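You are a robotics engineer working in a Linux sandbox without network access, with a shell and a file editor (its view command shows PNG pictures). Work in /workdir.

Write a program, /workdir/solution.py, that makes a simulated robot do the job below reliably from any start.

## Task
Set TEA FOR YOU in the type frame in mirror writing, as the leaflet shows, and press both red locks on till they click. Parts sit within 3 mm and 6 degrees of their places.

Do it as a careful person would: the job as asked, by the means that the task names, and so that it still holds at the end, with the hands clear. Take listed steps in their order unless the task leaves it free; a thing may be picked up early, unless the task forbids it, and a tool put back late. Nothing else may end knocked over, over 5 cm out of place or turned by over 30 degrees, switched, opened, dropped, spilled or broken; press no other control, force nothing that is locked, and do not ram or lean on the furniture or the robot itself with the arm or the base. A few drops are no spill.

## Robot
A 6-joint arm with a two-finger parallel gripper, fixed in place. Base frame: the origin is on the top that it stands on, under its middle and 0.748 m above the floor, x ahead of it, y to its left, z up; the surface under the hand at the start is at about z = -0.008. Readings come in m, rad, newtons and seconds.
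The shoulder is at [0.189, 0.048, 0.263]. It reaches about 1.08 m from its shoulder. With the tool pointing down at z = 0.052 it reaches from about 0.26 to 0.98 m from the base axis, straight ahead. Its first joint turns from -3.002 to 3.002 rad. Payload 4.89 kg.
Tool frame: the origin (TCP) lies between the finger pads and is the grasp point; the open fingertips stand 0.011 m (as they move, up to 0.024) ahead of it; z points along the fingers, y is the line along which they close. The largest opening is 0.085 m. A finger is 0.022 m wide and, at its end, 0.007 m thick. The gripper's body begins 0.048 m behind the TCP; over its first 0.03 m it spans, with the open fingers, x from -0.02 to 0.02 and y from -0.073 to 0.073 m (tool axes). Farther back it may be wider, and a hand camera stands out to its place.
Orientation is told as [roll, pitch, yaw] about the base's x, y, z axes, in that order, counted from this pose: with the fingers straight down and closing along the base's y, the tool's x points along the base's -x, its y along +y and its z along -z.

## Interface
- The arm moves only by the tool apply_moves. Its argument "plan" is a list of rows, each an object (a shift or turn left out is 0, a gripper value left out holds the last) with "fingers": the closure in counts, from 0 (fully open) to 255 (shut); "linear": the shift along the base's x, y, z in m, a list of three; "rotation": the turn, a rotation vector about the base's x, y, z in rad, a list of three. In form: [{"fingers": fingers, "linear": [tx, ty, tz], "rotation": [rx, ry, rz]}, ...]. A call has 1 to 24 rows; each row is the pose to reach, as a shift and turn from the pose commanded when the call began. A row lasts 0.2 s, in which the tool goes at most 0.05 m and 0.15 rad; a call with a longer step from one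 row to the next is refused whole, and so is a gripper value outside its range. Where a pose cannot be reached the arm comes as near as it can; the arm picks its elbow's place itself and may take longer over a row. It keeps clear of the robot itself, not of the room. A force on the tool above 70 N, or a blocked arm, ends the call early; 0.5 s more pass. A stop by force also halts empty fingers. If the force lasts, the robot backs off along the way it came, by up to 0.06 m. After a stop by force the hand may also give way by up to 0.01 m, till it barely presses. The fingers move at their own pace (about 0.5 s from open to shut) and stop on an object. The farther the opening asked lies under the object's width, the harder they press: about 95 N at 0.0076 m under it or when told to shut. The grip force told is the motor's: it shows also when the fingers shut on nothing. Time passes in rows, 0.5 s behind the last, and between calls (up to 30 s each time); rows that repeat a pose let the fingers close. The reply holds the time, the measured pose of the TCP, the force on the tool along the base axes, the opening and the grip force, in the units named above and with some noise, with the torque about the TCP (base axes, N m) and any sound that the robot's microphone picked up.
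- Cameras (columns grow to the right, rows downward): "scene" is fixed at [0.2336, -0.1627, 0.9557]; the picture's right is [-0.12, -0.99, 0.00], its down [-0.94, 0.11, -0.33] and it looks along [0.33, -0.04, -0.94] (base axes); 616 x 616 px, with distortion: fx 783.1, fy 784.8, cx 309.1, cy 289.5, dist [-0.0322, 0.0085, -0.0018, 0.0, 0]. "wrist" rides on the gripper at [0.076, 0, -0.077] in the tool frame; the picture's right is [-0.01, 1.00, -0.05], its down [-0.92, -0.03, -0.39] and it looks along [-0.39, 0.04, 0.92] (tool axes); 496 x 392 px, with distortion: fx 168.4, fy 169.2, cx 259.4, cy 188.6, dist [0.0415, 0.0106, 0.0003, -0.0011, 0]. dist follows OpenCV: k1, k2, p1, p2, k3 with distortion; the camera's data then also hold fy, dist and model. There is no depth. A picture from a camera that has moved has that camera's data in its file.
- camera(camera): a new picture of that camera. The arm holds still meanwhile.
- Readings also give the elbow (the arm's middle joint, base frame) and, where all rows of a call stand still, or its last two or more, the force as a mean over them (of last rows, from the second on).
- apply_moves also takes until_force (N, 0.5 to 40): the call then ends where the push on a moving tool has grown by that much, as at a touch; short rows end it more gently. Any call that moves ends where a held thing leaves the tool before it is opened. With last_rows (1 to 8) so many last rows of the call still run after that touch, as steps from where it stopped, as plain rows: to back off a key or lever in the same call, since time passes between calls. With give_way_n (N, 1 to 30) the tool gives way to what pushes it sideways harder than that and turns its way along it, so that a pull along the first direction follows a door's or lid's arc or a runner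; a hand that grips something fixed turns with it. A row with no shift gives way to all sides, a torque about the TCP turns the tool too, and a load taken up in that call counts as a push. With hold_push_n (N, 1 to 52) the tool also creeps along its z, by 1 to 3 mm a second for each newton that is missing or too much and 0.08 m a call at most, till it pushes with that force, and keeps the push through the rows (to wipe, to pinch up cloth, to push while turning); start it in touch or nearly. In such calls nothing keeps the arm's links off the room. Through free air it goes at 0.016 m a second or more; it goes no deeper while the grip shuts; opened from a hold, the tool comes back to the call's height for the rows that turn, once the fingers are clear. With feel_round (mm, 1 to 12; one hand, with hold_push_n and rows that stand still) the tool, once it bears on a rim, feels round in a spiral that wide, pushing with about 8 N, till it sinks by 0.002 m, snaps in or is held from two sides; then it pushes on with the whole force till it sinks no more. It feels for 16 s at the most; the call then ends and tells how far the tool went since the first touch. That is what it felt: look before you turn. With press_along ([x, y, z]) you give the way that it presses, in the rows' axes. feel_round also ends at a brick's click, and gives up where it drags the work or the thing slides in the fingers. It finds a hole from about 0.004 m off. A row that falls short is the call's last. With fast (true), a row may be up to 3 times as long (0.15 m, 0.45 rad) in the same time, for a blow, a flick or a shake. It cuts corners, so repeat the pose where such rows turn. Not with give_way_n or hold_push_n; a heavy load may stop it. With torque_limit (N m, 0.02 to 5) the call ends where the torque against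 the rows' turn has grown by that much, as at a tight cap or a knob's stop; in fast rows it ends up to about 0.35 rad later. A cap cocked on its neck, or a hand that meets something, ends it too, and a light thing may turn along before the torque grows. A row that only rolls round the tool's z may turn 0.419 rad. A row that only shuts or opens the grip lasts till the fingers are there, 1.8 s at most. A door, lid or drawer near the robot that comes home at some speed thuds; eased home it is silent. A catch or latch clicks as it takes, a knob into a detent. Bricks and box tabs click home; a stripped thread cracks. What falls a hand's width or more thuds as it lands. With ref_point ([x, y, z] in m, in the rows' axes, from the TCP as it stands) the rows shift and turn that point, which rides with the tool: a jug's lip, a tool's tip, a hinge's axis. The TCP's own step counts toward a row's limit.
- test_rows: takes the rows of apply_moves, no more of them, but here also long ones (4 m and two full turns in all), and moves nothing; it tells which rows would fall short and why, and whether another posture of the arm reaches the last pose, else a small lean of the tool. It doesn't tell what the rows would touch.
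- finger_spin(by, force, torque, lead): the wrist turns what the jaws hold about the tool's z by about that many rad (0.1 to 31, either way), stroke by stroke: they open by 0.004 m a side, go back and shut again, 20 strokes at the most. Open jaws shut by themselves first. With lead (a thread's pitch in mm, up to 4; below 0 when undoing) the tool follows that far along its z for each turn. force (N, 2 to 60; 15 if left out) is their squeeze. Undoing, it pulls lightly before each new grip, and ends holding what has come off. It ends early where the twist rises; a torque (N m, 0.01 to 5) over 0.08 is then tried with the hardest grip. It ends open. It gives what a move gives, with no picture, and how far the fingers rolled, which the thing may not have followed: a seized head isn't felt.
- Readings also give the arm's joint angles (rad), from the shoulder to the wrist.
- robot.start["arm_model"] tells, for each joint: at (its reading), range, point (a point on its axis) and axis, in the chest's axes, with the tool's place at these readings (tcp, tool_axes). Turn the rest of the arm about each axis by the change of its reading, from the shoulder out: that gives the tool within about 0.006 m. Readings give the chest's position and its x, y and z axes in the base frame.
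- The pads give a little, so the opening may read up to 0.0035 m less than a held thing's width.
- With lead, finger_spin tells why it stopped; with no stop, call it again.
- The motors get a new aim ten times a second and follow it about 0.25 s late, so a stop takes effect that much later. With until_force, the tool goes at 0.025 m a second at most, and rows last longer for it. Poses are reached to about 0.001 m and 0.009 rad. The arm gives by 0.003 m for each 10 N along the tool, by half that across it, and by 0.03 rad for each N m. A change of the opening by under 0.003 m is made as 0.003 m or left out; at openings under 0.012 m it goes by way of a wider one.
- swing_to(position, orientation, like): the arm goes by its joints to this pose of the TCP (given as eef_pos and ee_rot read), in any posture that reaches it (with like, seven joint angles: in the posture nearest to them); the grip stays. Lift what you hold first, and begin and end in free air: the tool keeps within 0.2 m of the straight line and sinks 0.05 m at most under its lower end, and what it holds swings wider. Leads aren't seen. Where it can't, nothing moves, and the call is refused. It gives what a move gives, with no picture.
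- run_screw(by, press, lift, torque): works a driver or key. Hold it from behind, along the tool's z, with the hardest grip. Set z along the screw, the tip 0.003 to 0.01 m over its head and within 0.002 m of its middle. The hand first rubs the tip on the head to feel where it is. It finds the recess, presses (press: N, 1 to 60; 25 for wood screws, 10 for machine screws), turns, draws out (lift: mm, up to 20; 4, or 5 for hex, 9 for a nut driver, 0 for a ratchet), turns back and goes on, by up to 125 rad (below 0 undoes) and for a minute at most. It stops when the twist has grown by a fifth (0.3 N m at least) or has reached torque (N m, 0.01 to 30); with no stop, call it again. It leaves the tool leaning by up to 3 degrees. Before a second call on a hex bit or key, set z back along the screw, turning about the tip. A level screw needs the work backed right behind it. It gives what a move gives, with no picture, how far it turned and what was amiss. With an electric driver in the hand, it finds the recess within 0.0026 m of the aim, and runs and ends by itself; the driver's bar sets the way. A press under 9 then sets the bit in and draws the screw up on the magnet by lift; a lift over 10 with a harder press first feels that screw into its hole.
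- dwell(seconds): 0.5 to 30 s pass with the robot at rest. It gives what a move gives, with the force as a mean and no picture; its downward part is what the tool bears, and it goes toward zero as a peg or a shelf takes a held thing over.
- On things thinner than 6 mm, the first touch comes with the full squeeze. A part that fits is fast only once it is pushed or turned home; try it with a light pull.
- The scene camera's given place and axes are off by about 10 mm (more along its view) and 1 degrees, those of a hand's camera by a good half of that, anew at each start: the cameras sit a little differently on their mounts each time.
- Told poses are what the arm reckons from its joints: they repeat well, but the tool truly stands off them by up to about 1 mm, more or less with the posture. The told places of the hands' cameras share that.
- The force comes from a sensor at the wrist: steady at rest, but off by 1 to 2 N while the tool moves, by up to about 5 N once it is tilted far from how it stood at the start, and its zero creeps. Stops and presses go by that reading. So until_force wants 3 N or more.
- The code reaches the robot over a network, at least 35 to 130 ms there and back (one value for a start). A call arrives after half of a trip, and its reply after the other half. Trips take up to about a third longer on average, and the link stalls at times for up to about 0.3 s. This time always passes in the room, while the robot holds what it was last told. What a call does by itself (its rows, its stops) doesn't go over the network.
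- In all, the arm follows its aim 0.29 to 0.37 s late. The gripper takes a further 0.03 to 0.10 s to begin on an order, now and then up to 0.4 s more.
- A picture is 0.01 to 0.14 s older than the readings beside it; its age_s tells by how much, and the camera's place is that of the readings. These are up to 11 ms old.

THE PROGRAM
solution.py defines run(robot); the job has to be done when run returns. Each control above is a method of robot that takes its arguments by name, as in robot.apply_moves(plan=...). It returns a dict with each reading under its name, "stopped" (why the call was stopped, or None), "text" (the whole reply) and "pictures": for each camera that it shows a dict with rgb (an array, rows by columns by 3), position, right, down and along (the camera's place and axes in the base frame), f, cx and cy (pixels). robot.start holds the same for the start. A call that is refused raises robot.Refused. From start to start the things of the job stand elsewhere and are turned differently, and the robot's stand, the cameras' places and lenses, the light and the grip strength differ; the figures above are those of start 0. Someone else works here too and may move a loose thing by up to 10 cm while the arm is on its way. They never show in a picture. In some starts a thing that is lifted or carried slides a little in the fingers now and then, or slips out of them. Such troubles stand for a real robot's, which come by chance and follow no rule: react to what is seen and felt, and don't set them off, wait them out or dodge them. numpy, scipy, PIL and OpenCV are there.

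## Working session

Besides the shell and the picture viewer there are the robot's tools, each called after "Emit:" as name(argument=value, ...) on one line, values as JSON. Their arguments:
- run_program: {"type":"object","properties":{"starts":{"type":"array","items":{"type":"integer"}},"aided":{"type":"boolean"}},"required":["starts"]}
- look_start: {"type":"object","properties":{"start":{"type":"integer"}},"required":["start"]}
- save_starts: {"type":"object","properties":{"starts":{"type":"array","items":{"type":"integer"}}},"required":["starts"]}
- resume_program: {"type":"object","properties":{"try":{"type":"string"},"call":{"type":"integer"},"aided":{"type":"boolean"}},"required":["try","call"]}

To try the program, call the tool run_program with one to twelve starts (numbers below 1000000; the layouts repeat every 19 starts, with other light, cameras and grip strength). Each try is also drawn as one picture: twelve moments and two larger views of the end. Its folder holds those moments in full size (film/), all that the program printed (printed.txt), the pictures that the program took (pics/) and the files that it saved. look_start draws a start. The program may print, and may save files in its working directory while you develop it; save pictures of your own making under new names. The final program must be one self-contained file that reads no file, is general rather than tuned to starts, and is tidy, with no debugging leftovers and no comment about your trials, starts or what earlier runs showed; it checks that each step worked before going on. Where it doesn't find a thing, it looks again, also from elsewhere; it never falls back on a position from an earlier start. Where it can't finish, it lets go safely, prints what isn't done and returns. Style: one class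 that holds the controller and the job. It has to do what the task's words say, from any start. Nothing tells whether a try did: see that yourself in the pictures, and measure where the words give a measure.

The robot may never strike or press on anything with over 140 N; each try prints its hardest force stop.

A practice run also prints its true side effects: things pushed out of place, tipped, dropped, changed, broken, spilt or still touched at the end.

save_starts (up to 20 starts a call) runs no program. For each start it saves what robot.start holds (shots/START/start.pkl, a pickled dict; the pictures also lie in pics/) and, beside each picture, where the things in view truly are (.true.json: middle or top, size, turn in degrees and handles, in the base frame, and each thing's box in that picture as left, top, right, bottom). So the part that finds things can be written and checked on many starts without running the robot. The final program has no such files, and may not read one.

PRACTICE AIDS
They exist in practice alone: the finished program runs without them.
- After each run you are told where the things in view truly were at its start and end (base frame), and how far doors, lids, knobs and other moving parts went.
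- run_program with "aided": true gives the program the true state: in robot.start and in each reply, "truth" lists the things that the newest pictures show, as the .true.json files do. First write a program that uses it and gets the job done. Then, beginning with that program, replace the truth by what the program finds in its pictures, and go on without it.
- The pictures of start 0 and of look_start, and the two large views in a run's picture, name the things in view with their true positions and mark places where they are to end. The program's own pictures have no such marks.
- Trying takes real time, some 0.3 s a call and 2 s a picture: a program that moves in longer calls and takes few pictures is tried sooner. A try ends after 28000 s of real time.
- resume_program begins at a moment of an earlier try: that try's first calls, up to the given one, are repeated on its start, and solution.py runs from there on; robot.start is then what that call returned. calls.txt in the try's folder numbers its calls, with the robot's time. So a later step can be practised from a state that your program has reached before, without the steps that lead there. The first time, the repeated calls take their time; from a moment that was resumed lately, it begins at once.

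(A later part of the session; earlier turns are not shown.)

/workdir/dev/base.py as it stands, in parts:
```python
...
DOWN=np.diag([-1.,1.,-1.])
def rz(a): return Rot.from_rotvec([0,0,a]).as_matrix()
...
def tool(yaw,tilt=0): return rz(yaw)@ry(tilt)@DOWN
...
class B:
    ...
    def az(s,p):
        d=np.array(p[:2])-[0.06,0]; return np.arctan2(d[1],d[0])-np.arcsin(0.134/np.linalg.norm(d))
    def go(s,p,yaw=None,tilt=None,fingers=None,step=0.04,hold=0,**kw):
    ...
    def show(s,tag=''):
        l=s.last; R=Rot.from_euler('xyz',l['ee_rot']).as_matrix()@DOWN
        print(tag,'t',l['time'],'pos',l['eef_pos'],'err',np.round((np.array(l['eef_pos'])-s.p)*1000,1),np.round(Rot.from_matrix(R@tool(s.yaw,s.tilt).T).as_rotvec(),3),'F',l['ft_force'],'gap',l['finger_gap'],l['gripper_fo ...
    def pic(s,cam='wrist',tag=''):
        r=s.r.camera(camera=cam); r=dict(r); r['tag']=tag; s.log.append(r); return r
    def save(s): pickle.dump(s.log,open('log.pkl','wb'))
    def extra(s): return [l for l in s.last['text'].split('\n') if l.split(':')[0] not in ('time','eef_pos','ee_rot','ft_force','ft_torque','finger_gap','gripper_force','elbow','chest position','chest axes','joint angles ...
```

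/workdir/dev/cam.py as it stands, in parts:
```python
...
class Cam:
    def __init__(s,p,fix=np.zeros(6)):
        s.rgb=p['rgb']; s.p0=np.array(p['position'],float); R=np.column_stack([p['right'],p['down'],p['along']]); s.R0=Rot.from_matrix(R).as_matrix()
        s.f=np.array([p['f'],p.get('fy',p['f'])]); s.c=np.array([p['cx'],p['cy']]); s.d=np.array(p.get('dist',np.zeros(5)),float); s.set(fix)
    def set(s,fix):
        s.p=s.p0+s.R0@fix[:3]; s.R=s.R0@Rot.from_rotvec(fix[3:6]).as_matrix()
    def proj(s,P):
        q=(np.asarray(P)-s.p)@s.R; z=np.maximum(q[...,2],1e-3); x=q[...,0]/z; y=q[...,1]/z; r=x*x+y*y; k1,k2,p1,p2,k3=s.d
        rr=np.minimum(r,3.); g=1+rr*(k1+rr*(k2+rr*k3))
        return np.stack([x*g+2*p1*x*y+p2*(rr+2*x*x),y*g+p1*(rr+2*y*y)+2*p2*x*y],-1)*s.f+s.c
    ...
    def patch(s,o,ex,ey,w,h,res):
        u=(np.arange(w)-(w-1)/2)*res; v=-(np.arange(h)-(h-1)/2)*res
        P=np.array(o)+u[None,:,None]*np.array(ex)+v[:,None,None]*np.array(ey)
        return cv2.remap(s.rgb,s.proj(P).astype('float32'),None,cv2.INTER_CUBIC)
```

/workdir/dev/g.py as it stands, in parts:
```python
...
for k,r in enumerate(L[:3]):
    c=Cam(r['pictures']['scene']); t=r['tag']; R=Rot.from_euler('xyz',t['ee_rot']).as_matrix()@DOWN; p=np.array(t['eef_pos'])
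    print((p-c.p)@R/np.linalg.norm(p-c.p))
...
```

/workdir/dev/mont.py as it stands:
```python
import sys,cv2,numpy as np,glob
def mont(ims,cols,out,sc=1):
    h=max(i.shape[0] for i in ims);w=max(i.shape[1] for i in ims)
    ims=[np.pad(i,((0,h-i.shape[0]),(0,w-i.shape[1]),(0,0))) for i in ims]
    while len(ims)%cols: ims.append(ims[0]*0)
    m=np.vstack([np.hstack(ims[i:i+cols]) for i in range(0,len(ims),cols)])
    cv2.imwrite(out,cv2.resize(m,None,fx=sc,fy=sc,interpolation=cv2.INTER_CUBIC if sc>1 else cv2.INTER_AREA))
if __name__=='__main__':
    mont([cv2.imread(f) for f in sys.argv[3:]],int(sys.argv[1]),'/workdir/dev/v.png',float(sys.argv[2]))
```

View /workdir/dev/v.png

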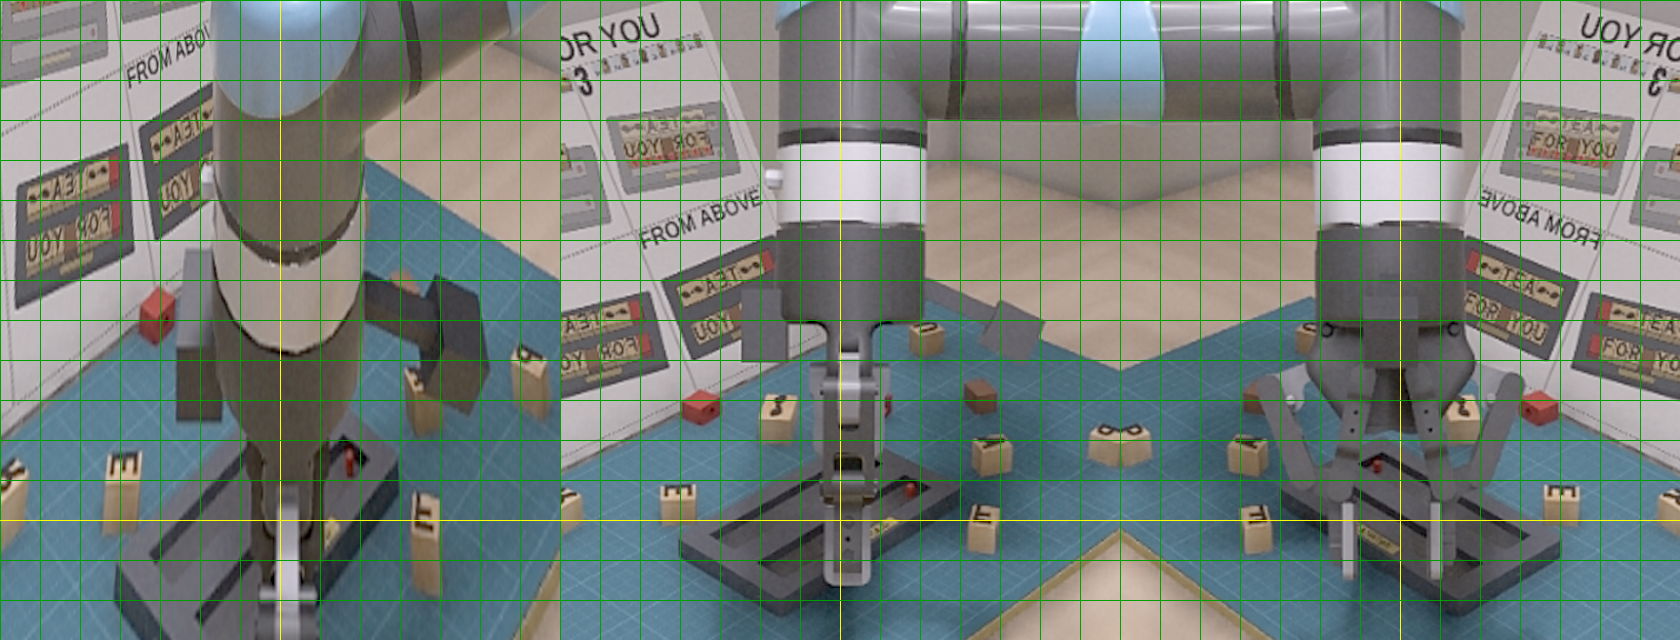

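```bash
cd /workdir; cat > dev/f.py <<'E'
import sys; sys.path.insert(0,'dev')
from cam import *; from mont import mont; from base import *
from scipy.optimize import least_squares
L=[r for r in pickle.load(open('runs/005_start2/log.pkl','rb')) if r['tag']=='frame']
C=[Cam(r['pictures']['wrist']) for r in L]
for c in C: c.im=cv2.GaussianBlur(c.rgb.astype('float32'),(0,0),0.6)
def rect(x0,x1,y0,y1):
    P=[];N=[]
    for a,b,n in [((x0,y0),(x1,y0),(0,-1)),((x0,y1),(x1,y1),(0,1)),((x0,y0),(x0,y1),(-1,0)),((x1,y0),(x1,y1),(1,0))]:
        k=30 if n[1] else 12
        t=np.linspace(.08,.92,k)[:,None]; P.append(np.array(a)*(1-t)+np.array(b)*t); N.append(np.tile(n,(k,1)))
    return np.vstack(P),np.vstack(N)
def model(x):
    s=x[10:]
    rs=[rect(-s[0],s[0],-s[1],s[1]),rect(s[2],s[3],s[4],s[5]),rect(s[2],s[3],s[6],s[7])]
    P=np.vstack([r[0] for r in rs]);N=np.vstack([r[1] for r in rs]); R=rz(x[9])
    return np.c_[P,np.zeros(len(P))]@R.T+x[6:9],np.c_[N,np.zeros(len(P))]@R.T
x=np.r_[np.zeros(6),0.156,-0.563,0.024,np.radians(-104),.085,.0467,-.070,.070,.008,.032,-.032,-.008]
# coarse: per view 2d shift
def coarse(c,x):
    P,N=model(x); uv=c.proj(P); n=c.proj(P+N*1e-3)-uv; t=c.proj(P+np.cross(N,[0,0,1])*1e-3)-uv; n=t[:,::-1]*[1,-1]; n/=np.linalg.norm(n,axis=1)[:,None]
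    l=np.log(cv2.GaussianBlur(c.im,(0,0),1)+10); gx=cv2.Sobel(l,-1,1,0)/8; gy=cv2.Sobel(l,-1,0,1)/8
    best=(0,)
    for dx in range(-22,23):
        for dy in range(-22,23):
            q=np.round(uv+[dx,dy]).astype(int).clip(0,[495,391]); g=np.linalg.norm(gx[q[:,1],q[:,0]]*n[:,:1]+gy[q[:,1],q[:,0]]*n[:,1:],axis=1)
            best=max(best,(np.minimum(g,.12).mean(),dx,dy))
    return uv+best[1:]
obs=[coarse(c,x) for c in C]
def res0(y):
    xx=np.r_[y,x[10:]]; P,N=model(xx); o=[]
    for c,u in zip(C,obs): c.set(xx); o.append((c.proj(P)-u).mean(0))
    return np.r_[np.concatenate(o),y[:3]/.01,y[3:6]/.02]
r=least_squares(res0,x[:10],x_scale=.001,loss='soft_l1'); x[:10]=r.x; print(np.round(r.fun,1),x[:10])
for rad in (4,3,2,2,1.5,1.5):
    P,N=model(x); obs=[]
    for c in C:
        c.set(x); uv=c.proj(P); t=c.proj(P+np.cross(N,[0,0,1])*1e-3)-uv; n=t[:,::-1]*[1,-1]; n/=np.linalg.norm(n,axis=1)[:,None]
        d=np.arange(-rad-.5,rad+.51,.125); pr=cv2.remap(c.im,(uv[:,None]+d[None,:,None]*n[:,None]).astype('float32'),None,cv2.INTER_CUBIC)
        g=np.linalg.norm(pr[:,8:]-pr[:,:-8],axis=2); k=g.argmax(1); ok=(k>0)&(k<g.shape[1]-1)&(g.max(1)>4)
        obs.append((uv+d[4:-4][k][:,None]*n,n,ok))
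    def res(x,full=False):
        P,N=model(x); o=[]
        for c,(u,n,ok) in zip(C,obs): c.set(x); o.append(((c.proj(P)-u)*n).sum(1)*ok)
        return np.array(o) if full else np.concatenate(o)
    r=least_squares(res,x,x_scale=.001,loss='soft_l1',f_scale=.3); x=r.x; print(rad,np.median(abs(r.fun)).round(3),np.round(x*1000,2))
print(np.round(np.median(abs(res(x,True)),axis=1),2))
R=rz(x[9]); ims=[]
for c in C[:9]:
    im=c.patch(x[6:9],R[:,0],R[:,1],620,360,0.0003)[:,:,::-1]; ims.append((255*(im/255.)**0.6).astype('uint8'))
mont(ims,3,'dev/v.png'); np.save('dev/x2.npy',x)
E
python3 dev/f.py
```

```text
[ 0.   0.  -0.2 -0.2 -0.1  0.4 -0.4  0.3 -0.1 -2.4  0.   0.3 -0.1  0.7
  0.3 -0.8  0.   0.5  0.4  0.   0.1 -0.3  0.1  0.4  0.1  0.4  0.1 -0. ] [ 1.34068524e-03  3.75246251e-03  5.05885408e-04  8.43217554e-03
  1.24594454e-03 -3.17209857e-04  1.55743928e-01 -5.62074013e-01
  2.16183233e-02 -1.81012867e+00]
4 0.309 [ 1.21000e+00  3.19000e+00  4.90000e-01  5.04000e+00  3.68000e+00
 -5.58000e+00  1.56190e+02 -5.62170e+02  2.38700e+01 -1.80913e+03
  8.51800e+01  4.67900e+01 -6.94800e+01  6.93500e+01  9.45000e+00
  3.19900e+01 -3.30800e+01 -9.76000e+00]
3 0.281 [ 1.11000e+00  2.82000e+00  8.30000e-01  3.45000e+00  4.56000e+00
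 -6.87000e+00  1.56140e+02 -5.62060e+02  2.39600e+01 -1.80835e+03
  8.49600e+01  4.67000e+01 -6.92200e+01  6.92300e+01  9.54000e+00
  3.30200e+01 -3.29300e+01 -9.73000e+00]
2 0.195 [ 1.08000e+00  2.91000e+00  5.10000e-01  3.71000e+00  4.84000e+00
 -7.57000e+00  1.56120e+02 -5.62070e+02  2.40600e+01 -1.80749e+03
  8.50900e+01  4.67800e+01 -6.93500e+01  6.93700e+01  9.57000e+00
  3.33300e+01 -3.32100e+01 -9.62000e+00]
2 0.215 [ 1.09000e+00  2.90000e+00  4.40000e-01  3.55000e+00  4.75000e+00
 -7.42000e+00  1.56120e+02 -5.62070e+02  2.40900e+01 -1.80756e+03
  8.51200e+01  4.68000e+01 -6.93700e+01  6.93800e+01  9.58000e+00
  3.33700e+01 -3.33800e+01 -9.61000e+00]
1.5 0.169 [ 1.06000e+00  2.95000e+00  2.30000e-01  3.63000e+00  4.94000e+00
 -7.31000e+00  1.56120e+02 -5.62080e+02  2.41000e+01 -1.80757e+03
  8.52200e+01  4.68600e+01 -6.94600e+01  6.94800e+01  9.59000e+00
  3.34400e+01 -3.35300e+01 -9.62000e+00]
1.5 0.145 [ 1.06000e+00  2.96000e+00  2.60000e-01  3.68000e+00  4.99000e+00
 -7.50000e+00  1.56130e+02 -5.62080e+02  2.41000e+01 -1.80737e+03
  8.52000e+01  4.68600e+01 -6.94600e+01  6.94600e+01  9.59000e+00
  3.34300e+01 -3.35300e+01 -9.63000e+00]
[0.19 0.25 0.14 0.25 0.13 0.12 0.24 0.24 0.13 0.22 0.13]
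```

View /workdir/dev/v.png

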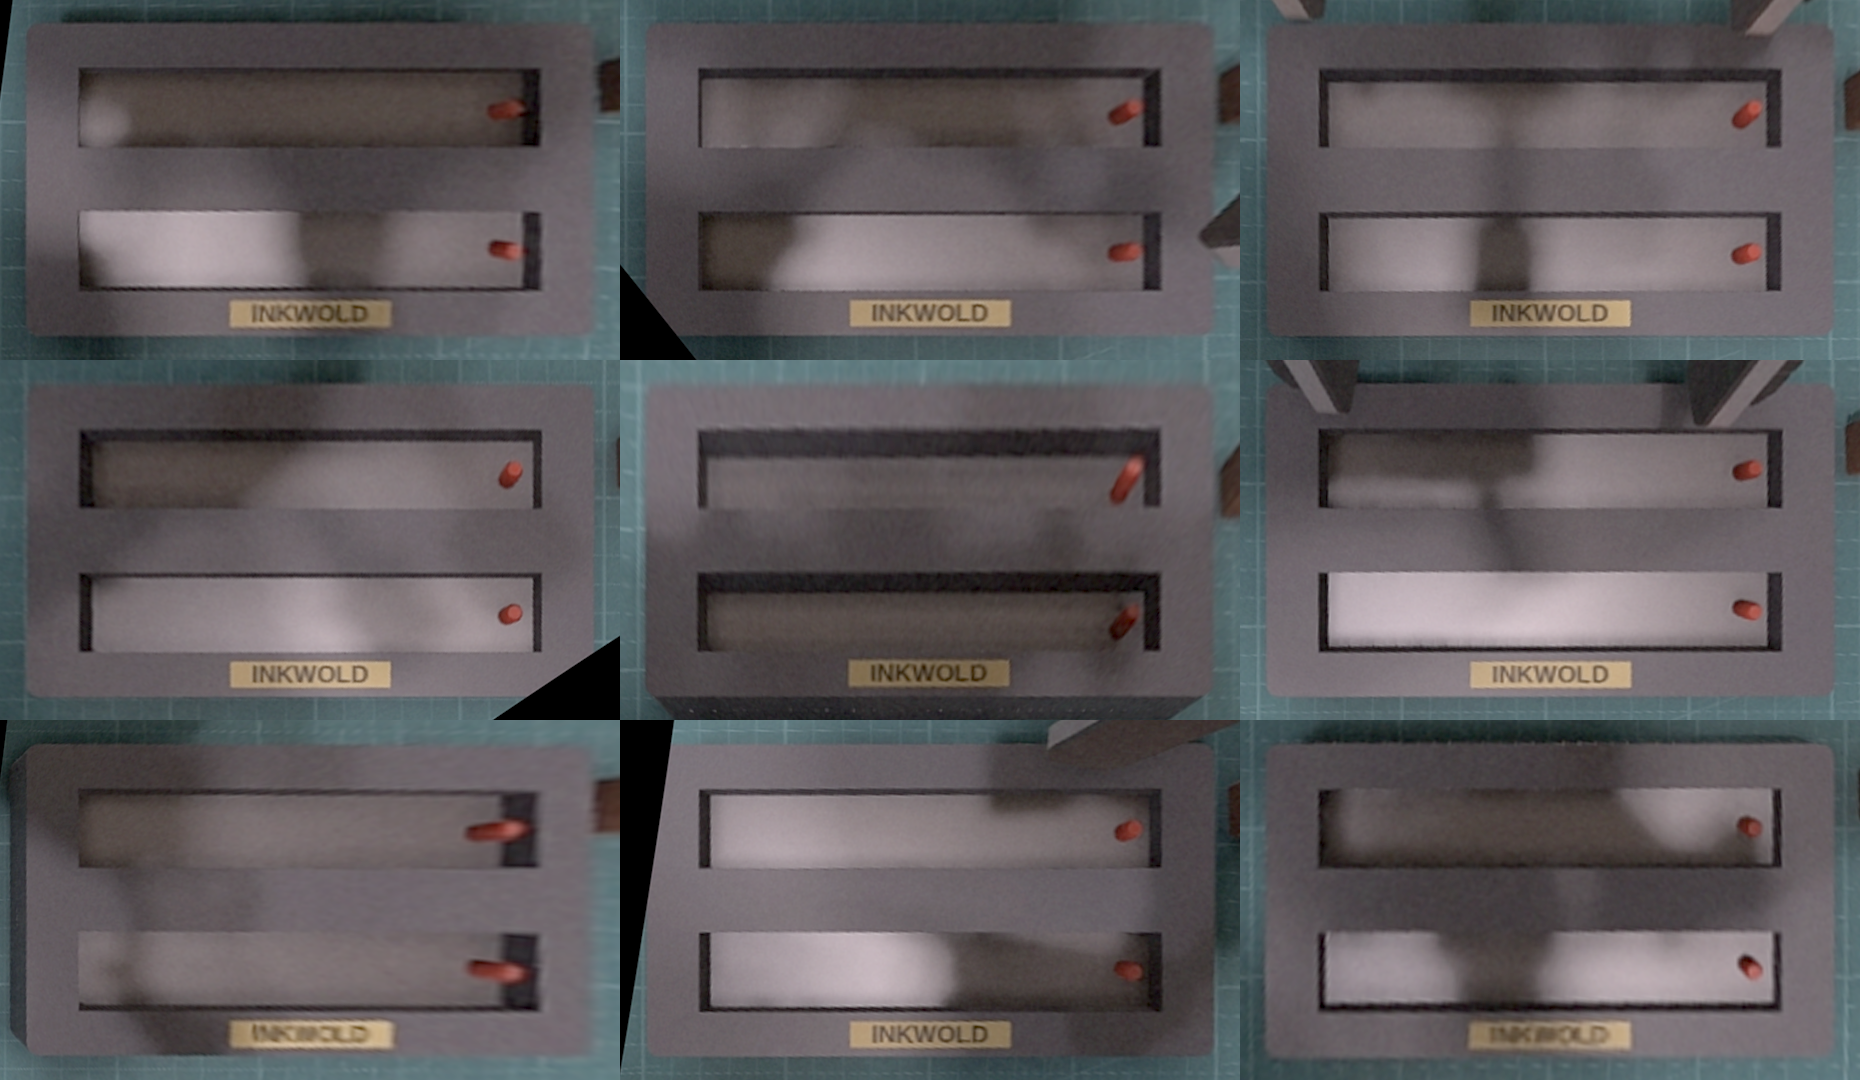

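```bash
cd /workdir; cat dev/base.py > solution.py; cat >> solution.py <<'E'
def run(robot):
    b=B(robot); T=b.truth
    a=np.radians(-104)
    def view(t,yaw,tilt,dist,off=0.0):
        R=tool(yaw,tilt); d=R@np.array([-np.sin(0.43+off),0,np.cos(0.43+off)]); cam=np.array(t)-d*dist
        p=cam-R@np.array([0.078,0,-0.077]); p[2]=max(p[2],0.055); b.go(p,yaw,tilt)
    b.go([0.15,-0.56,0.35],-0.8,0)
    T=[t for t in T if 'block' in t['name'] and t['tilt']==0]+[dict(name='letter p block',centre=[0.035,-0.745,0.02],foot_top_z=[0.009,0.031]),dict(name='letter l block',centre=[0.141,-0.284,0.02],foot_top_z=[0.009,0.031])]
    for t in T:
        top=[*t['centre'][:2],t['foot_top_z'][1]]
        view(top,a+1.2,-0.25,0.08,-0.4); b.pic(tag=t)
    b.go([0.15,-0.56,0.2],-0.8,0)
    def ok(p,yaw=None,tilt=0):
        yaw=b.az(p) if yaw is None else yaw
        rot=list(Rot.from_matrix(tool(yaw,tilt)@tool(b.yaw,b.tilt).T).as_rotvec())
        r=robot.test_rows(plan=[dict(linear=list(np.array(p)-b.p),rotation=rot)]); t=r['text']
        return '.' if 'would fall short' not in r else ('+' if 'no clear posture' not in t else '#' if 'body' in t else 'R')
    print(robot.test_rows(plan=[dict(linear=[0,0,0.01])])['text'])
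    for z in (0.035,0.15):
        print('z',z)
        for y in np.arange(-0.72,0.45,0.04):
            print('%5.2f'%y,''.join(ok([x,y,z]) if np.hypot(x-.06,y)>0.2 and (x<0.1 or abs(y)<0.45) else ' ' for x in np.arange(-0.12,0.41,0.04)))
    b.save()
E
```

```text
(no output)
```

Emit:
run_program(starts=[2], aided=true)

```text
start 2: the program ran to its end; ended at 59 s after 601 calls; force stops 0; side effects: none; picture: runs/008_start2/film.png
truly, at the start (base frame, m): leaf block middle [0.208, -0.778, 0.02], turned 14.0 degrees; letter a block middle [0.001, -0.815, 0.02], turned 48.0 degrees; letter e block middle [0.076, -0.509, 0.02], turned -36.0 degrees; letter t block middle [0.08, -0.857, 0.02], turned -70.0 degrees; leaf block middle [0.261, -0.745, 0.02], turned 73.0 degrees; letter u block middle [-0.034, -0.637, 0.009], turned -119.0 degrees; letter o block middle [0.247, -0.275, 0.02], turned 142.0 degrees; letter y block middle [0.289, -0.546, 0.02], turned 174.0 degrees; space block middle [0.159, -0.679, 0.017], turned -12.0 degrees; letter r block middle [0.09, -0.737, 0.02], turned 32.0 degrees; letter o block middle [0.183, -0.356, 0.02], turned 176.0 degrees; letter f block middle [0.095, -0.475, 0.02], turned -117.0 degrees; red lock middle [0.338, -0.473, 0.016], turned 128.0 degrees; red lock middle [0.295, -0.449, 0.016], turned -139.0 degrees
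truly, at the end (base frame, m): leaf block middle [0.208, -0.778, 0.02], turned 14.0 degrees; letter a block middle [0.001, -0.815, 0.02], turned 48.0 degrees; letter e block middle [0.076, -0.509, 0.02], turned -36.0 degrees; letter t block middle [0.08, -0.857, 0.02], turned -70.0 degrees; leaf block middle [0.261, -0.745, 0.02], turned 73.0 degrees; letter u block middle [-0.034, -0.637, 0.009], turned -119.0 degrees; letter o block middle [0.247, -0.275, 0.02], turned 142.0 degrees; letter y block middle [0.289, -0.546, 0.02], turned 174.0 degrees; space block middle [0.159, -0.679, 0.017], turned -12.0 degrees; letter r block middle [0.09, -0.737, 0.02], turned 32.0 degrees; letter o block middle [0.183, -0.356, 0.02], turned 176.0 degrees; letter f block middle [0.095, -0.475, 0.02], turned -117.0 degrees; red lock middle [0.338, -0.473, 0.016], turned 128.0 degrees; red lock middle [0.295, -0.449, 0.016], turned -139.0 degrees; type frame middle [0.156, -0.563, 0.016], turned -104.0 degrees; teal project board middle [0.175, -0.567, 0.003], turned -104.0 degrees
every row is in reach
z 0.035
-0.72 ......        
-0.68 ......        
-0.64 ......        
-0.60 #.....        
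-0.56 ##....        
-0.52 ###...        
-0.48 ####..        
-0.44 #####.........
-0.40 #####.........
-0.36 ######........
-0.32 ######........
-0.28 ######........
-0.24 #########.....
-0.20 ##########....
-0.16 ##      ###...
-0.12 #        ##...
-0.08           ##..
-0.04           ##..
 0.00           ##..
 0.04           ##+.
 0.08           ##+.
 0.12 #        ##++.
 0.16 ##      ###++.
 0.20 ##########++++
 0.24 +########+++++
 0.28 ++++##++++++++
 0.32 ++++++++++++++
 0.36 ++++++++++++++
 0.40 ++++++++++++++
 0.44 ++++++++++++++
z 0.15
-0.72 ......        
-0.68 #.....        
-0.64 ##....        
-0.60 ###...        
-0.56 ####..        
-0.52 ####..        
-0.48 ###...        
-0.44 ###...........
-0.40 #####.........
-0.36 ######........
-0.32 ######........
-0.28 #####.........
-0.24 ###++.........
-0.20 ########......
-0.16 ##      #.....
-0.12 #        #....
-0.08           ....
-0.04           #...
 0.00           #...
 0.04           #...
 0.08           +...
 0.12 #        #+...
 0.16 ##      #++...
 0.20 ########+++...
 0.24 ########++++..
 0.28 ######++++++..
 0.32 ++++++++++++..
 0.36 ++++++++++++..
 0.40 ++++++++++++..
 0.44 ++++++++++++..
```

```bash
cd /workdir; cat > dev/g.py <<'E'
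import sys; sys.path.insert(0,'dev')
from cam import *; from mont import mont; from base import *
x=np.load('dev/x2.npy'); S=0.957
L=pickle.load(open('runs/008_start2/log.pkl','rb'))
ims=[];seen=set();out={}
def add(c,cen,yaw,name):
    R=rz(np.radians(yaw)); w=400 if 'leaf' in name else 240
    im=c.patch(cen,R[:,0],R[:,1],w,300,0.0001*S)[:,:,::-1]; out[name]=im.copy()
    im=(255*(im/im.max())**0.8).astype('uint8').copy()
    for u in range(0,w,20):
        for v in range(10,300,20): im[v,u]=(0,255,0); 
    im[150,::4]=(255,255,0); im[::4,w//2]=(255,255,0)
    ims.append(im)
for r in L:
    t=r['tag']; n=t['name']
    if n in seen: continue
    seen.add(n)
    if 'yaw' not in t:
        u=[u for q in L for u in q['truth'] if u['name']==n]
        if not u: print('no',n); continue
        t=u[0]; print(t)
    add(Cam(r['pictures']['wrist'],x),[*t['centre'][:2],t['foot_top_z'][1]],t['yaw'],n)
r=pickle.load(open('runs/004_start0/log.pkl','rb'))
best=min([q for q in r if 'wrist' in q['pictures']],key=lambda q:np.linalg.norm(q['pictures']['wrist']['position']-np.array([.449,-.066,.03])))
add(Cam(best['pictures']['wrist']),[.449,-.066,.027],152,'u')
mont(ims,4,'dev/v.png',1.2)
E
python3 dev/g.py
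```

```text
{'name': 'letter p block', 'centre': [0.028, -0.741, 0.02], 'size': [0.017, 0.023, 0.023], 'yaw': -96.0, 'tilt': 0, 'foot_top_z': [0.009, 0.031]}
{'name': 'letter l block', 'centre': [0.141, -0.284, 0.02], 'size': [0.017, 0.023, 0.023], 'yaw': -104.0, 'tilt': 0, 'foot_top_z': [0.009, 0.031]}
```

View /workdir/dev/v.png

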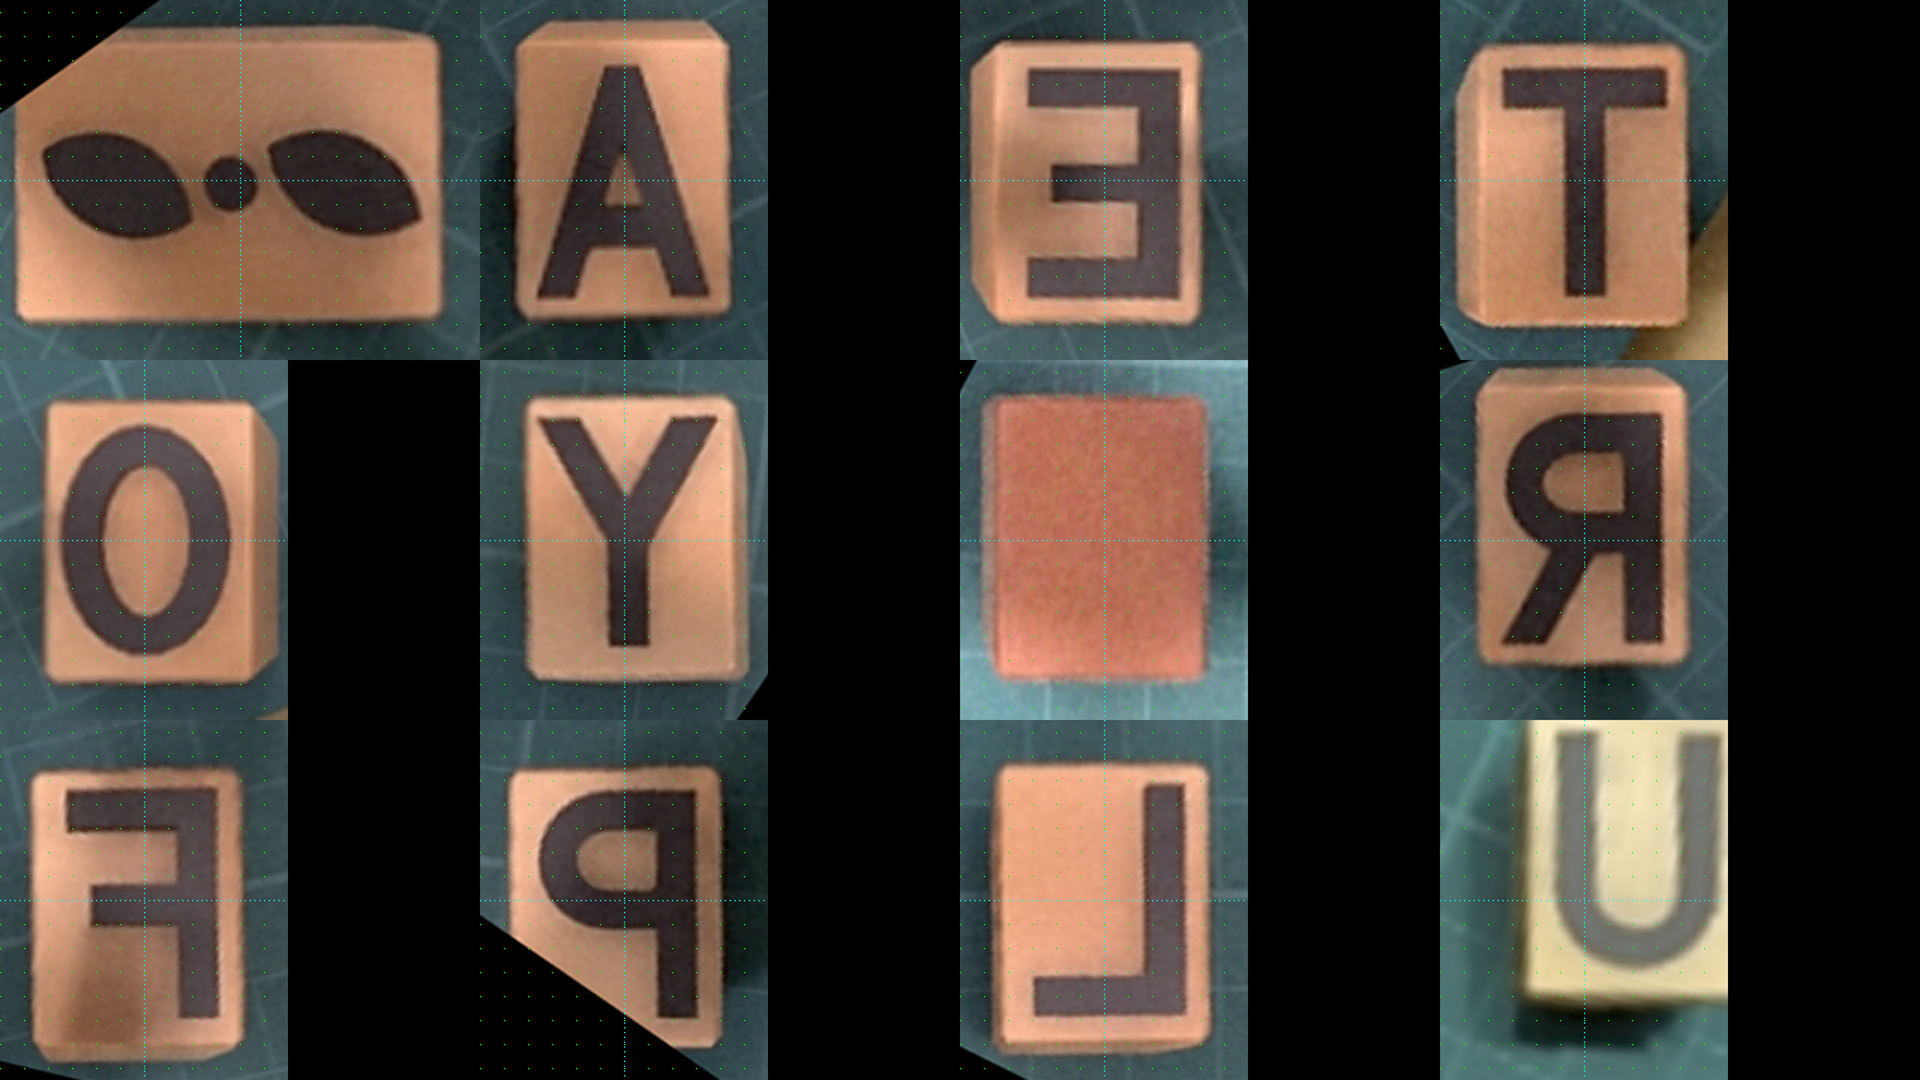

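```bash
cd /workdir; cat dev/base.py > solution.py; cat >> solution.py <<'E'
def cnt(g): return int(np.clip(round(255*(1-g/0.0852)),0,255))
def run(robot):
    b=B(robot); T=b.truth
    F=np.array([.15613,-.56208,.0241]); a=-1.80737; s=0.957e-3; RF=rz(a); Z=np.array([0,0,1.]); TIP=.024
    b.go([0.15,-0.56,0.35],-0.8,0)
    b.go(F+Z*0.032,a,fingers=cnt(.0)); b.go(b.p,fingers=cnt(.022),hold=2); b.show()
    b.go(F+RF[:,0]*-0.08+Z*0.032)
    b.go(b.p-Z*0.014,step=0.001,until_force=4); b.show('touch')
    b.go(b.p+Z*0.05); b.show('up')
    def find(n,near=None):
        L=[t for t in T if t['name']==n]
        return L[0] if near is None else min(L,key=lambda t:np.linalg.norm(np.array(t['centre'])-near))
    def pick(t,off,depth):
        y=np.radians(t['yaw']); R=rz(y); p=np.array([*t['centre'][:2],t['foot_top_z'][1]-depth+TIP])+R[:,0]*off
        b.go([*p[:2],0.1],y,0,fingers=cnt(.04)); b.go(p); b.go(b.p,fingers=cnt(.018)); b.show('grip'); print(b.extra()); b.go([*p[:2],0.1])
    for n,x,off in (('leaf block',-72+18.15,0),('letter e block',-72+36.6+9,.0035),('letter r block',-72+36.6+18.3+9,.0035)):
        pick(find(n),off,.012)
        p=F+RF@np.array([x*s+off+.0015,22.5*s,0])+Z*(TIP+.0105+.004)
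        b.go(p+Z*.03,a); b.go(p); b.show('hover'); b.pic(tag='hover')
        b.go(p-Z*.007,step=.002,until_force=4); b.show('in')
        b.go(b.p-RF[:,0]*.005,step=.0005,until_force=4); b.show('left'); b.pic(tag='left')
        b.go(b.p-Z*.012,step=.001,until_force=4); b.show('down')
        b.go(b.p,fingers=cnt(.029)); b.show('open'); b.go(b.p+Z*.03); r=b.pic(tag='after'); print([(t['name'],t['centre'],t['yaw'],t['foot_top_z']) for t in r['truth'] if t['name'] in(n,'type frame')]); b.go(b.p+Z*.03)
    t=find('red lock',np.array([.295,-.449,0])); print(t)
    c=np.array(t['centre']); y=np.radians(t['yaw'])
    b.go(c+Z*.08,y,0,fingers=cnt(.05)); b.pic(tag='lock')
    b.save()
E
```

```text
(no output)
```

Emit:
run_program(starts=[2], aided=true)

```text
start 2: the program ran to its end; ended at 72 s after 53 calls; force stops 0; side effects: none; picture: runs/009_start2/film.png
truly, at the start (base frame, m): leaf block middle [0.208, -0.778, 0.02], turned 14.0 degrees; letter a block middle [0.001, -0.815, 0.02], turned 48.0 degrees; letter e block middle [0.076, -0.509, 0.02], turned -36.0 degrees; letter t block middle [0.08, -0.857, 0.02], turned -70.0 degrees; leaf block middle [0.261, -0.745, 0.02], turned 73.0 degrees; letter u block middle [-0.034, -0.637, 0.009], turned -119.0 degrees; letter o block middle [0.247, -0.275, 0.02], turned 142.0 degrees; letter y block middle [0.289, -0.546, 0.02], turned 174.0 degrees; space block middle [0.159, -0.679, 0.017], turned -12.0 degrees; letter r block middle [0.09, -0.737, 0.02], turned 32.0 degrees; letter o block middle [0.183, -0.356, 0.02], turned 176.0 degrees; letter f block middle [0.095, -0.475, 0.02], turned -117.0 degrees; red lock middle [0.338, -0.473, 0.016], turned 128.0 degrees; red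 lock middle [0.295, -0.449, 0.016], turned -139.0 degrees
truly, at the end (base frame, m): leaf block middle [0.192, -0.511, 0.032], turned -104.0 degrees; letter a block middle [0.001, -0.815, 0.02], turned 48.0 degrees; letter e block middle [0.185, -0.538, 0.028], turned -104.0 degrees; letter t block middle [0.08, -0.857, 0.02], turned -70.0 degrees; leaf block middle [0.261, -0.745, 0.02], turned 73.0 degrees; letter u block middle [-0.034, -0.637, 0.009], turned -119.0 degrees; letter o block middle [0.247, -0.275, 0.02], turned 142.0 degrees; letter y block middle [0.289, -0.546, 0.02], turned 174.0 degrees; space block middle [0.159, -0.679, 0.017], turned -12.0 degrees; letter r block middle [0.18, -0.556, 0.028], turned -103.0 degrees; letter o block middle [0.183, -0.356, 0.02], turned 176.0 degrees; letter f block middle [0.096, -0.473, 0.02], turned -116.0 degrees; red lock middle [0.338, -0.473, 0.016], turned 128.0 degrees; red lock middle [0.295, -0.449, 0.016], turned -139.0 degrees; teal project board middle [0.175, -0.567, 0.003], turned -104.0 degrees; type frame middle [0.157, -0.561, 0.016], turned -104.0 degrees
0794, -0.5115, 0.0456] err [ 0.6 -0.4  2.6] [ 0.001  0.002 -0.004] F [1.1, 1.5, 7.9] gap 0.0232 19.8
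['mean force: [0.61, 0.32, 9.35]']
hover t 39.3 pos [0.1819, -0.5481, 0.0632] err [ 0.1 -0.7  0.6] [-0.    -0.002 -0.001] F [0.2, -0.2, 0.3] gap 0.0232 19.4
in t 40.9 pos [0.1821, -0.5477, 0.0555] err [ 0.3 -0.3 -0.1] [ 0.001 -0.002 -0.001] F [0.7, -0.2, 0.5] gap 0.0232 19.2
left t 43.5 pos [0.1831, -0.5426, 0.0556] err [ 0.1 -0.  -0. ] [ 0.001 -0.002 -0.001] F [0.3, -0.4, 0.1] gap 0.0232 18.8
STOP stopped in row 6: the force on the tool changed by as much as was asked; the commanded pose now lies on the row's line, as far along as the tool got ["stopped in row 6: the force on the tool changed by as much as was asked; the commanded pose now lies on the row's line, as far along as the tool got"]
down t 45.4 pos [0.1831, -0.5428, 0.0534] err [0. 0. 0.] [-0.    -0.002 -0.   ] F [0.2, -0.2, 0.9] gap 0.0232 19.0
open t 46.5 pos [0.1831, -0.5428, 0.0534] err [0. 0. 0.] [-0.    -0.002 -0.   ] F [0.2, 0.0, 0.3] gap 0.0293 0.1
[('letter e block', [0.185, -0.538, 0.028], -104.0, [0.016, 0.039]), ('type frame', [0.157, -0.561, 0.016], -104.0, [0.009, 0.024])]
grip t 54.6 pos [0.0935, -0.7352, 0.0428] err [ 0.5 -0.1 -0.2] [ 0.003  0.001 -0.005] F [0.6, -0.3, 0.3] gap 0.0232 18.8
['mean force: [0.78, -0.19, 0.21]']
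hover t 60.6 pos [0.1781, -0.5645, 0.0622] err [ 0.4 -0.  -0.4] [-0.006 -0.001 -0.001] F [-0.2, -0.5, 0.3] gap 0.0232 19.5
in t 62.2 pos [0.178, -0.5648, 0.0558] err [ 0.3 -0.3  0.2] [-0.006 -0.001 -0.001] F [0.6, 0.0, 0.5] gap 0.0232 19.1
left t 64.9 pos [0.1791, -0.5596, 0.0558] err [ 0.2 -0.   0.2] [-0.006 -0.001 -0.001] F [0.6, -0.7, 0.4] gap 0.0232 18.8
STOP stopped in row 9: the force on the tool changed by as much as was asked; the commanded pose now lies on the row's line, as far along as the tool got ["stopped in row 9: the force on the tool changed by as much as was asked; the commanded pose now lies on the row's line, as far along as the tool got"]
down t 67.3 pos [0.1793, -0.5599, 0.0507] err [0. 0. 0.] [-0.    -0.002  0.   ] F [0.4, -0.4, 1.2] gap 0.0232 18.8
open t 68.3 pos [0.1793, -0.5599, 0.0506] err [ 0.   0.  -0.1] [-0.    -0.002  0.   ] F [0.5, -0.2, 0.6] gap 0.0293 0.1
[('letter r block', [0.18, -0.556, 0.028], -103.0, [0.016, 0.039]), ('type frame', [0.157, -0.561, 0.016], -104.0, [0.009, 0.024])]
{'name': 'red lock', 'centre': [0.295, -0.449, 0.016], 'size': [0.015, 0.023, 0.02], 'yaw': -139.0, 'tilt': 90, 'foot_top_z': [0.009, 0.024]}
```

```bash
cd /workdir; head -17 runs/009_start2/printed.txt | cut -c1-150; python3 -c "
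import sys; sys.path.insert(0,'dev')
from mont import *
ims=[cv2.imread(f)[130:310,160:340] for f in sorted(glob.glob('runs/009_start2/pics/*wrist.png'))[1:9]]
ims=[(255*(i/255.)**0.7).astype('uint8') for i in ims]
mont(ims,4,'dev/v.png',2.5)"
```

```text
 t 5.6 pos [0.1557, -0.5618, 0.0556] err [-0.4  0.3 -0.5] [ 0.003 -0.005  0.001] F [0.1, -0.3, 0.3] gap 0.022 0.1
STOP stopped in row 11: the force on the tool changed by as much as was asked; the commanded pose now lies on the row's line, as far along as the tool
touch t 9.5 pos [0.1744, -0.4848, 0.0481] err [0. 0. 0.] [-0.    -0.002 -0.   ] F [0.2, -0.3, 0.7] gap 0.022 0.0
up t 10.6 pos [0.1743, -0.4845, 0.0987] err [-0.1  0.3  0.6] [-0.001 -0.004 -0.   ] F [0.1, -0.3, 0.2] gap 0.022 0.1
grip t 16.4 pos [0.208, -0.7775, 0.0432] err [0.  0.5 0.2] [ 0.    -0.002  0.001] F [0.4, -0.4, 0.4] gap 0.0232 19.8
['mean force: [0.31, -0.3, 0.51]']
hover t 21.9 pos [0.1893, -0.5181, 0.0623] err [ 0.5  0.4 -0.3] [-0.002 -0.001  0.001] F [0.5, -0.1, 0.0] gap 0.0232 19.4
STOP stopped in row 4: the force on the tool changed by as much as was asked; the commanded pose now lies on the row's line, as far along as the tool 
in t 23.6 pos [0.1891, -0.518, 0.0578] err [0. 0. 0.] [-0.    -0.002  0.   ] F [1.0, -0.5, 0.4] gap 0.0232 19.1
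STOP stopped in row 10: the force on the tool changed by as much as was asked; the commanded pose now lies on the row's line, as far along as the tool
left t 26.1 pos [0.1893, -0.5149, 0.0585] err [0. 0. 0.] [-0.    -0.002  0.   ] F [0.6, -0.4, 0.6] gap 0.0232 18.9
STOP stopped in row 3: the force on the tool changed by as much as was asked; the commanded pose now lies on the row's line, as far along as the tool 
down t 27.3 pos [0.1892, -0.5151, 0.0585] err [0. 0. 0.] [-0.    -0.002  0.   ] F [0.3, -0.5, 0.3] gap 0.0232 19.3
open t 28.3 pos [0.1892, -0.5151, 0.0585] err [0. 0. 0.] [-0.    -0.002  0.   ] F [0.4, -0.5, -0.1] gap 0.0293 0.2
[('leaf block', [0.19, -0.516, 0.031], -102.0, [0.016, 0.047]), ('leaf block', [0.261, -0.745, 0.02], 73.0, [0.009, 0.031]), ('type frame', [0.157, -0
grip t 34.9 pos [0.0794, -0.5115, 0.0456] err [ 0.6 -0.4  2.6] [ 0.001  0.002 -0.004] F [1.1, 1.5, 7.9] gap 0.0232 19.8
['mean force: [0.61, 0.32, 9.35]']
```

View /workdir/dev/v.png

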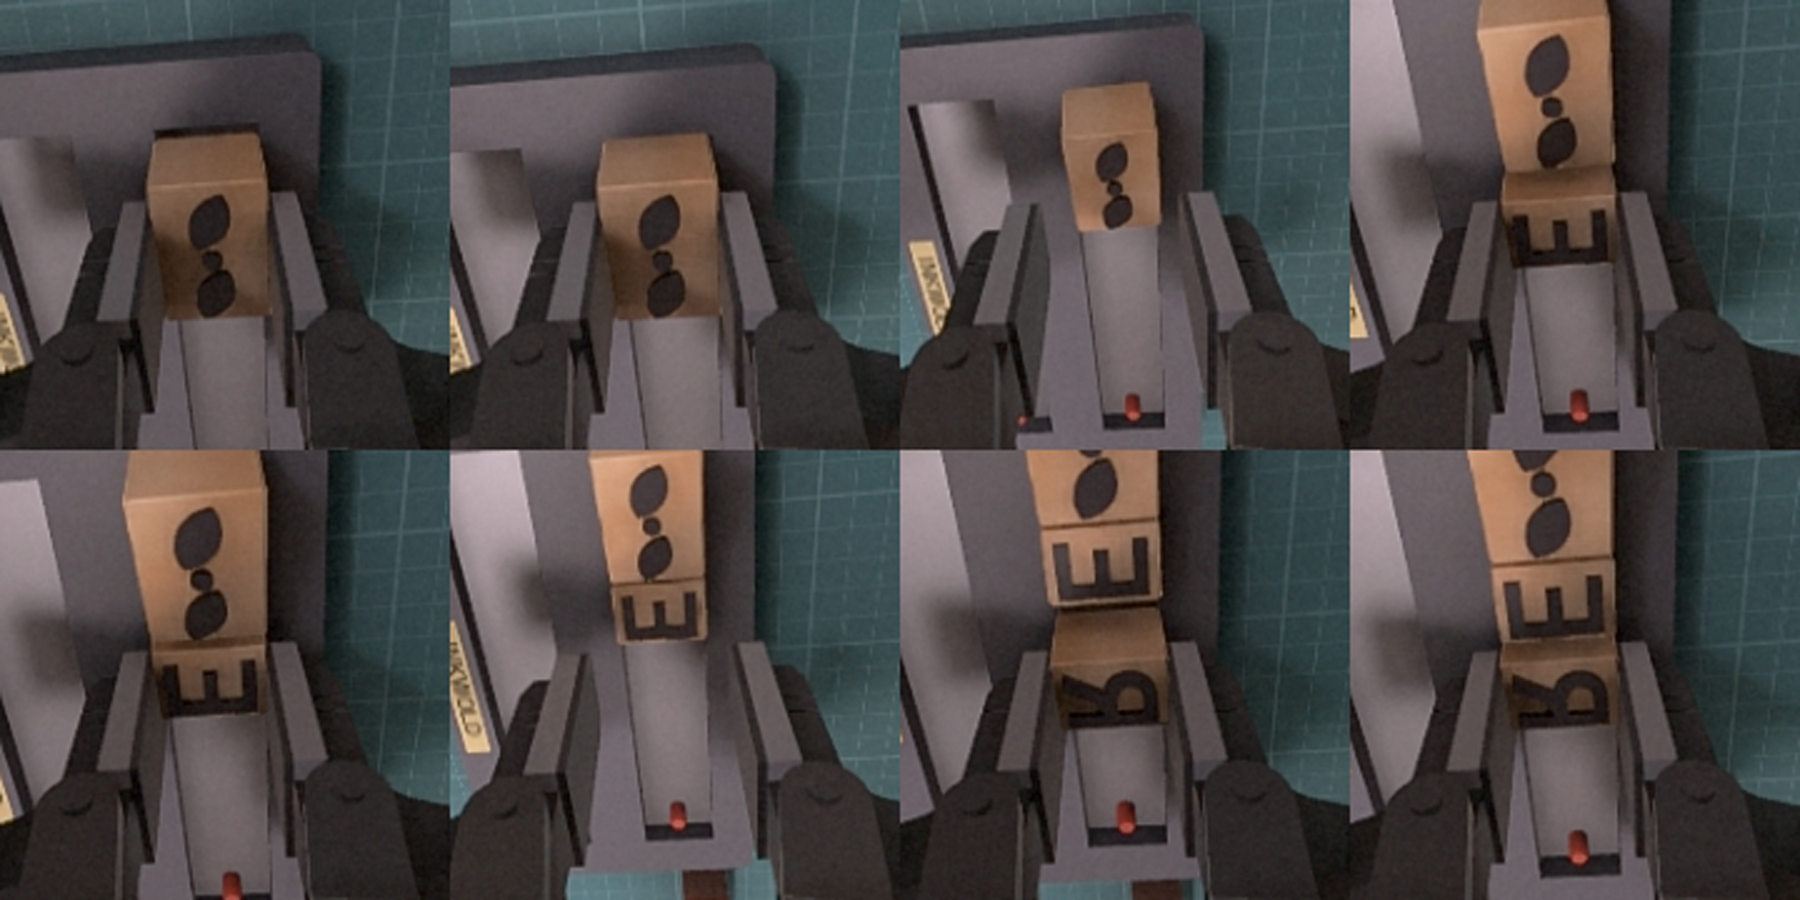

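```bash
cd /workdir; cat dev/base.py > solution.py; cat >> solution.py <<'E'
def cnt(g): return int(np.clip(round(255*(1-g/0.0852)),0,255))
def run(robot):
    b=B(robot); T=b.truth
    F=np.array([.15613,-.56208,.0241]); a=-1.80737; s=0.957e-3; RF=rz(a); Z=np.array([0,0,1.]); TIP=.024
    b.go([0.15,-0.56,0.35],-0.8,0)
    def lock(near):
        r=b.pic(); t=min([t for t in r['truth'] if t['name']=='red lock'],key=lambda t:np.linalg.norm(np.array(t['centre'])-near)); print(t); return t
    def tip(): return np.array(b.last['eef_pos'])+Rot.from_euler('xyz',b.last['ee_rot']).as_matrix()@DOWN@[0,0,0.034]
    def servo(p):
        o=[]
        for k in range(4):
            e=p-0.034*Z-tip(); o.append(list(np.round(e*1000,2))); 
            if np.linalg.norm(e[:2])<0.00012: break
            b.go(b.p+e)
        print('servo',np.array(o).tolist())
    rng=np.random.default_rng(0)
    for k in range(5):
        p=F+Z*0.07+rng.normal(0,.02,3)*[1,1,0]; b.go(p+rng.normal(0,.03,3)*[1,1,0]+Z*.03,a+rng.normal(0,.3)); b.go(p+Z*.02,a); b.go(p); servo(p); b.go(b.p-Z*.004,step=.002,until_force=4); print('   then',np.round((p-0.038*Z-tip())*1000,2))
    c=np.array([.295,-.449,.0165]); y=np.radians(-139)
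    R=tool(y,.87); p=c+Z*.002-R[:,2]*TIP
    b.go(p+Z*.08,y,.87,fingers=cnt(.04)); b.go(p); b.show(); b.go(b.p,fingers=cnt(.016)); b.show('grip'); b.go(p+Z*.08); b.pic()
    d=np.array([.22,-.42,.0088+.010]); y2=a+1.57; R2=tool(y2,.87-np.pi/2); p2=d+R2@R.T@(p-c)
    b.go(p2+Z*.06,y2,.87-np.pi/2); b.go(p2+Z*.004); b.go(p2-Z*.004,step=.001,until_force=4); b.show('set'); print(p2)
    b.go(b.p,fingers=cnt(.04)); b.go(b.p+Z*.05); b.go(d+Z*.05,y2,0); t=lock(d)
    p=d+Z*(.010-.009+TIP); b.go(p); servo(p); b.go(b.p,fingers=cnt(.016)); b.show('grip'); b.go(p+Z*.06)
    p=F+RF@np.array([64*s,22.5*s,0])+Z*(TIP+.011+.004)
    b.go(p+Z*.03,a); b.go(p); servo(p); b.pic()
    b.go(b.p-Z*.014,step=.001,until_force=4); b.show('touch'); print((b.p-p)*1000+4)
    for k in range(14):
        b.go(b.p-Z*.001,hold=2); print(round((b.last['eef_pos'][2]-p[2])*1000+4,1),b.last['ft_force'],b.extra())
    b.go(b.p-Z*.015,step=.001,until_force=35); b.show('press');  print(b.last.keys())
    b.go(b.p,fingers=cnt(.03)); b.go(b.p+Z*.04); lock(p)
    b.save()
E
```

```text
(no output)
```

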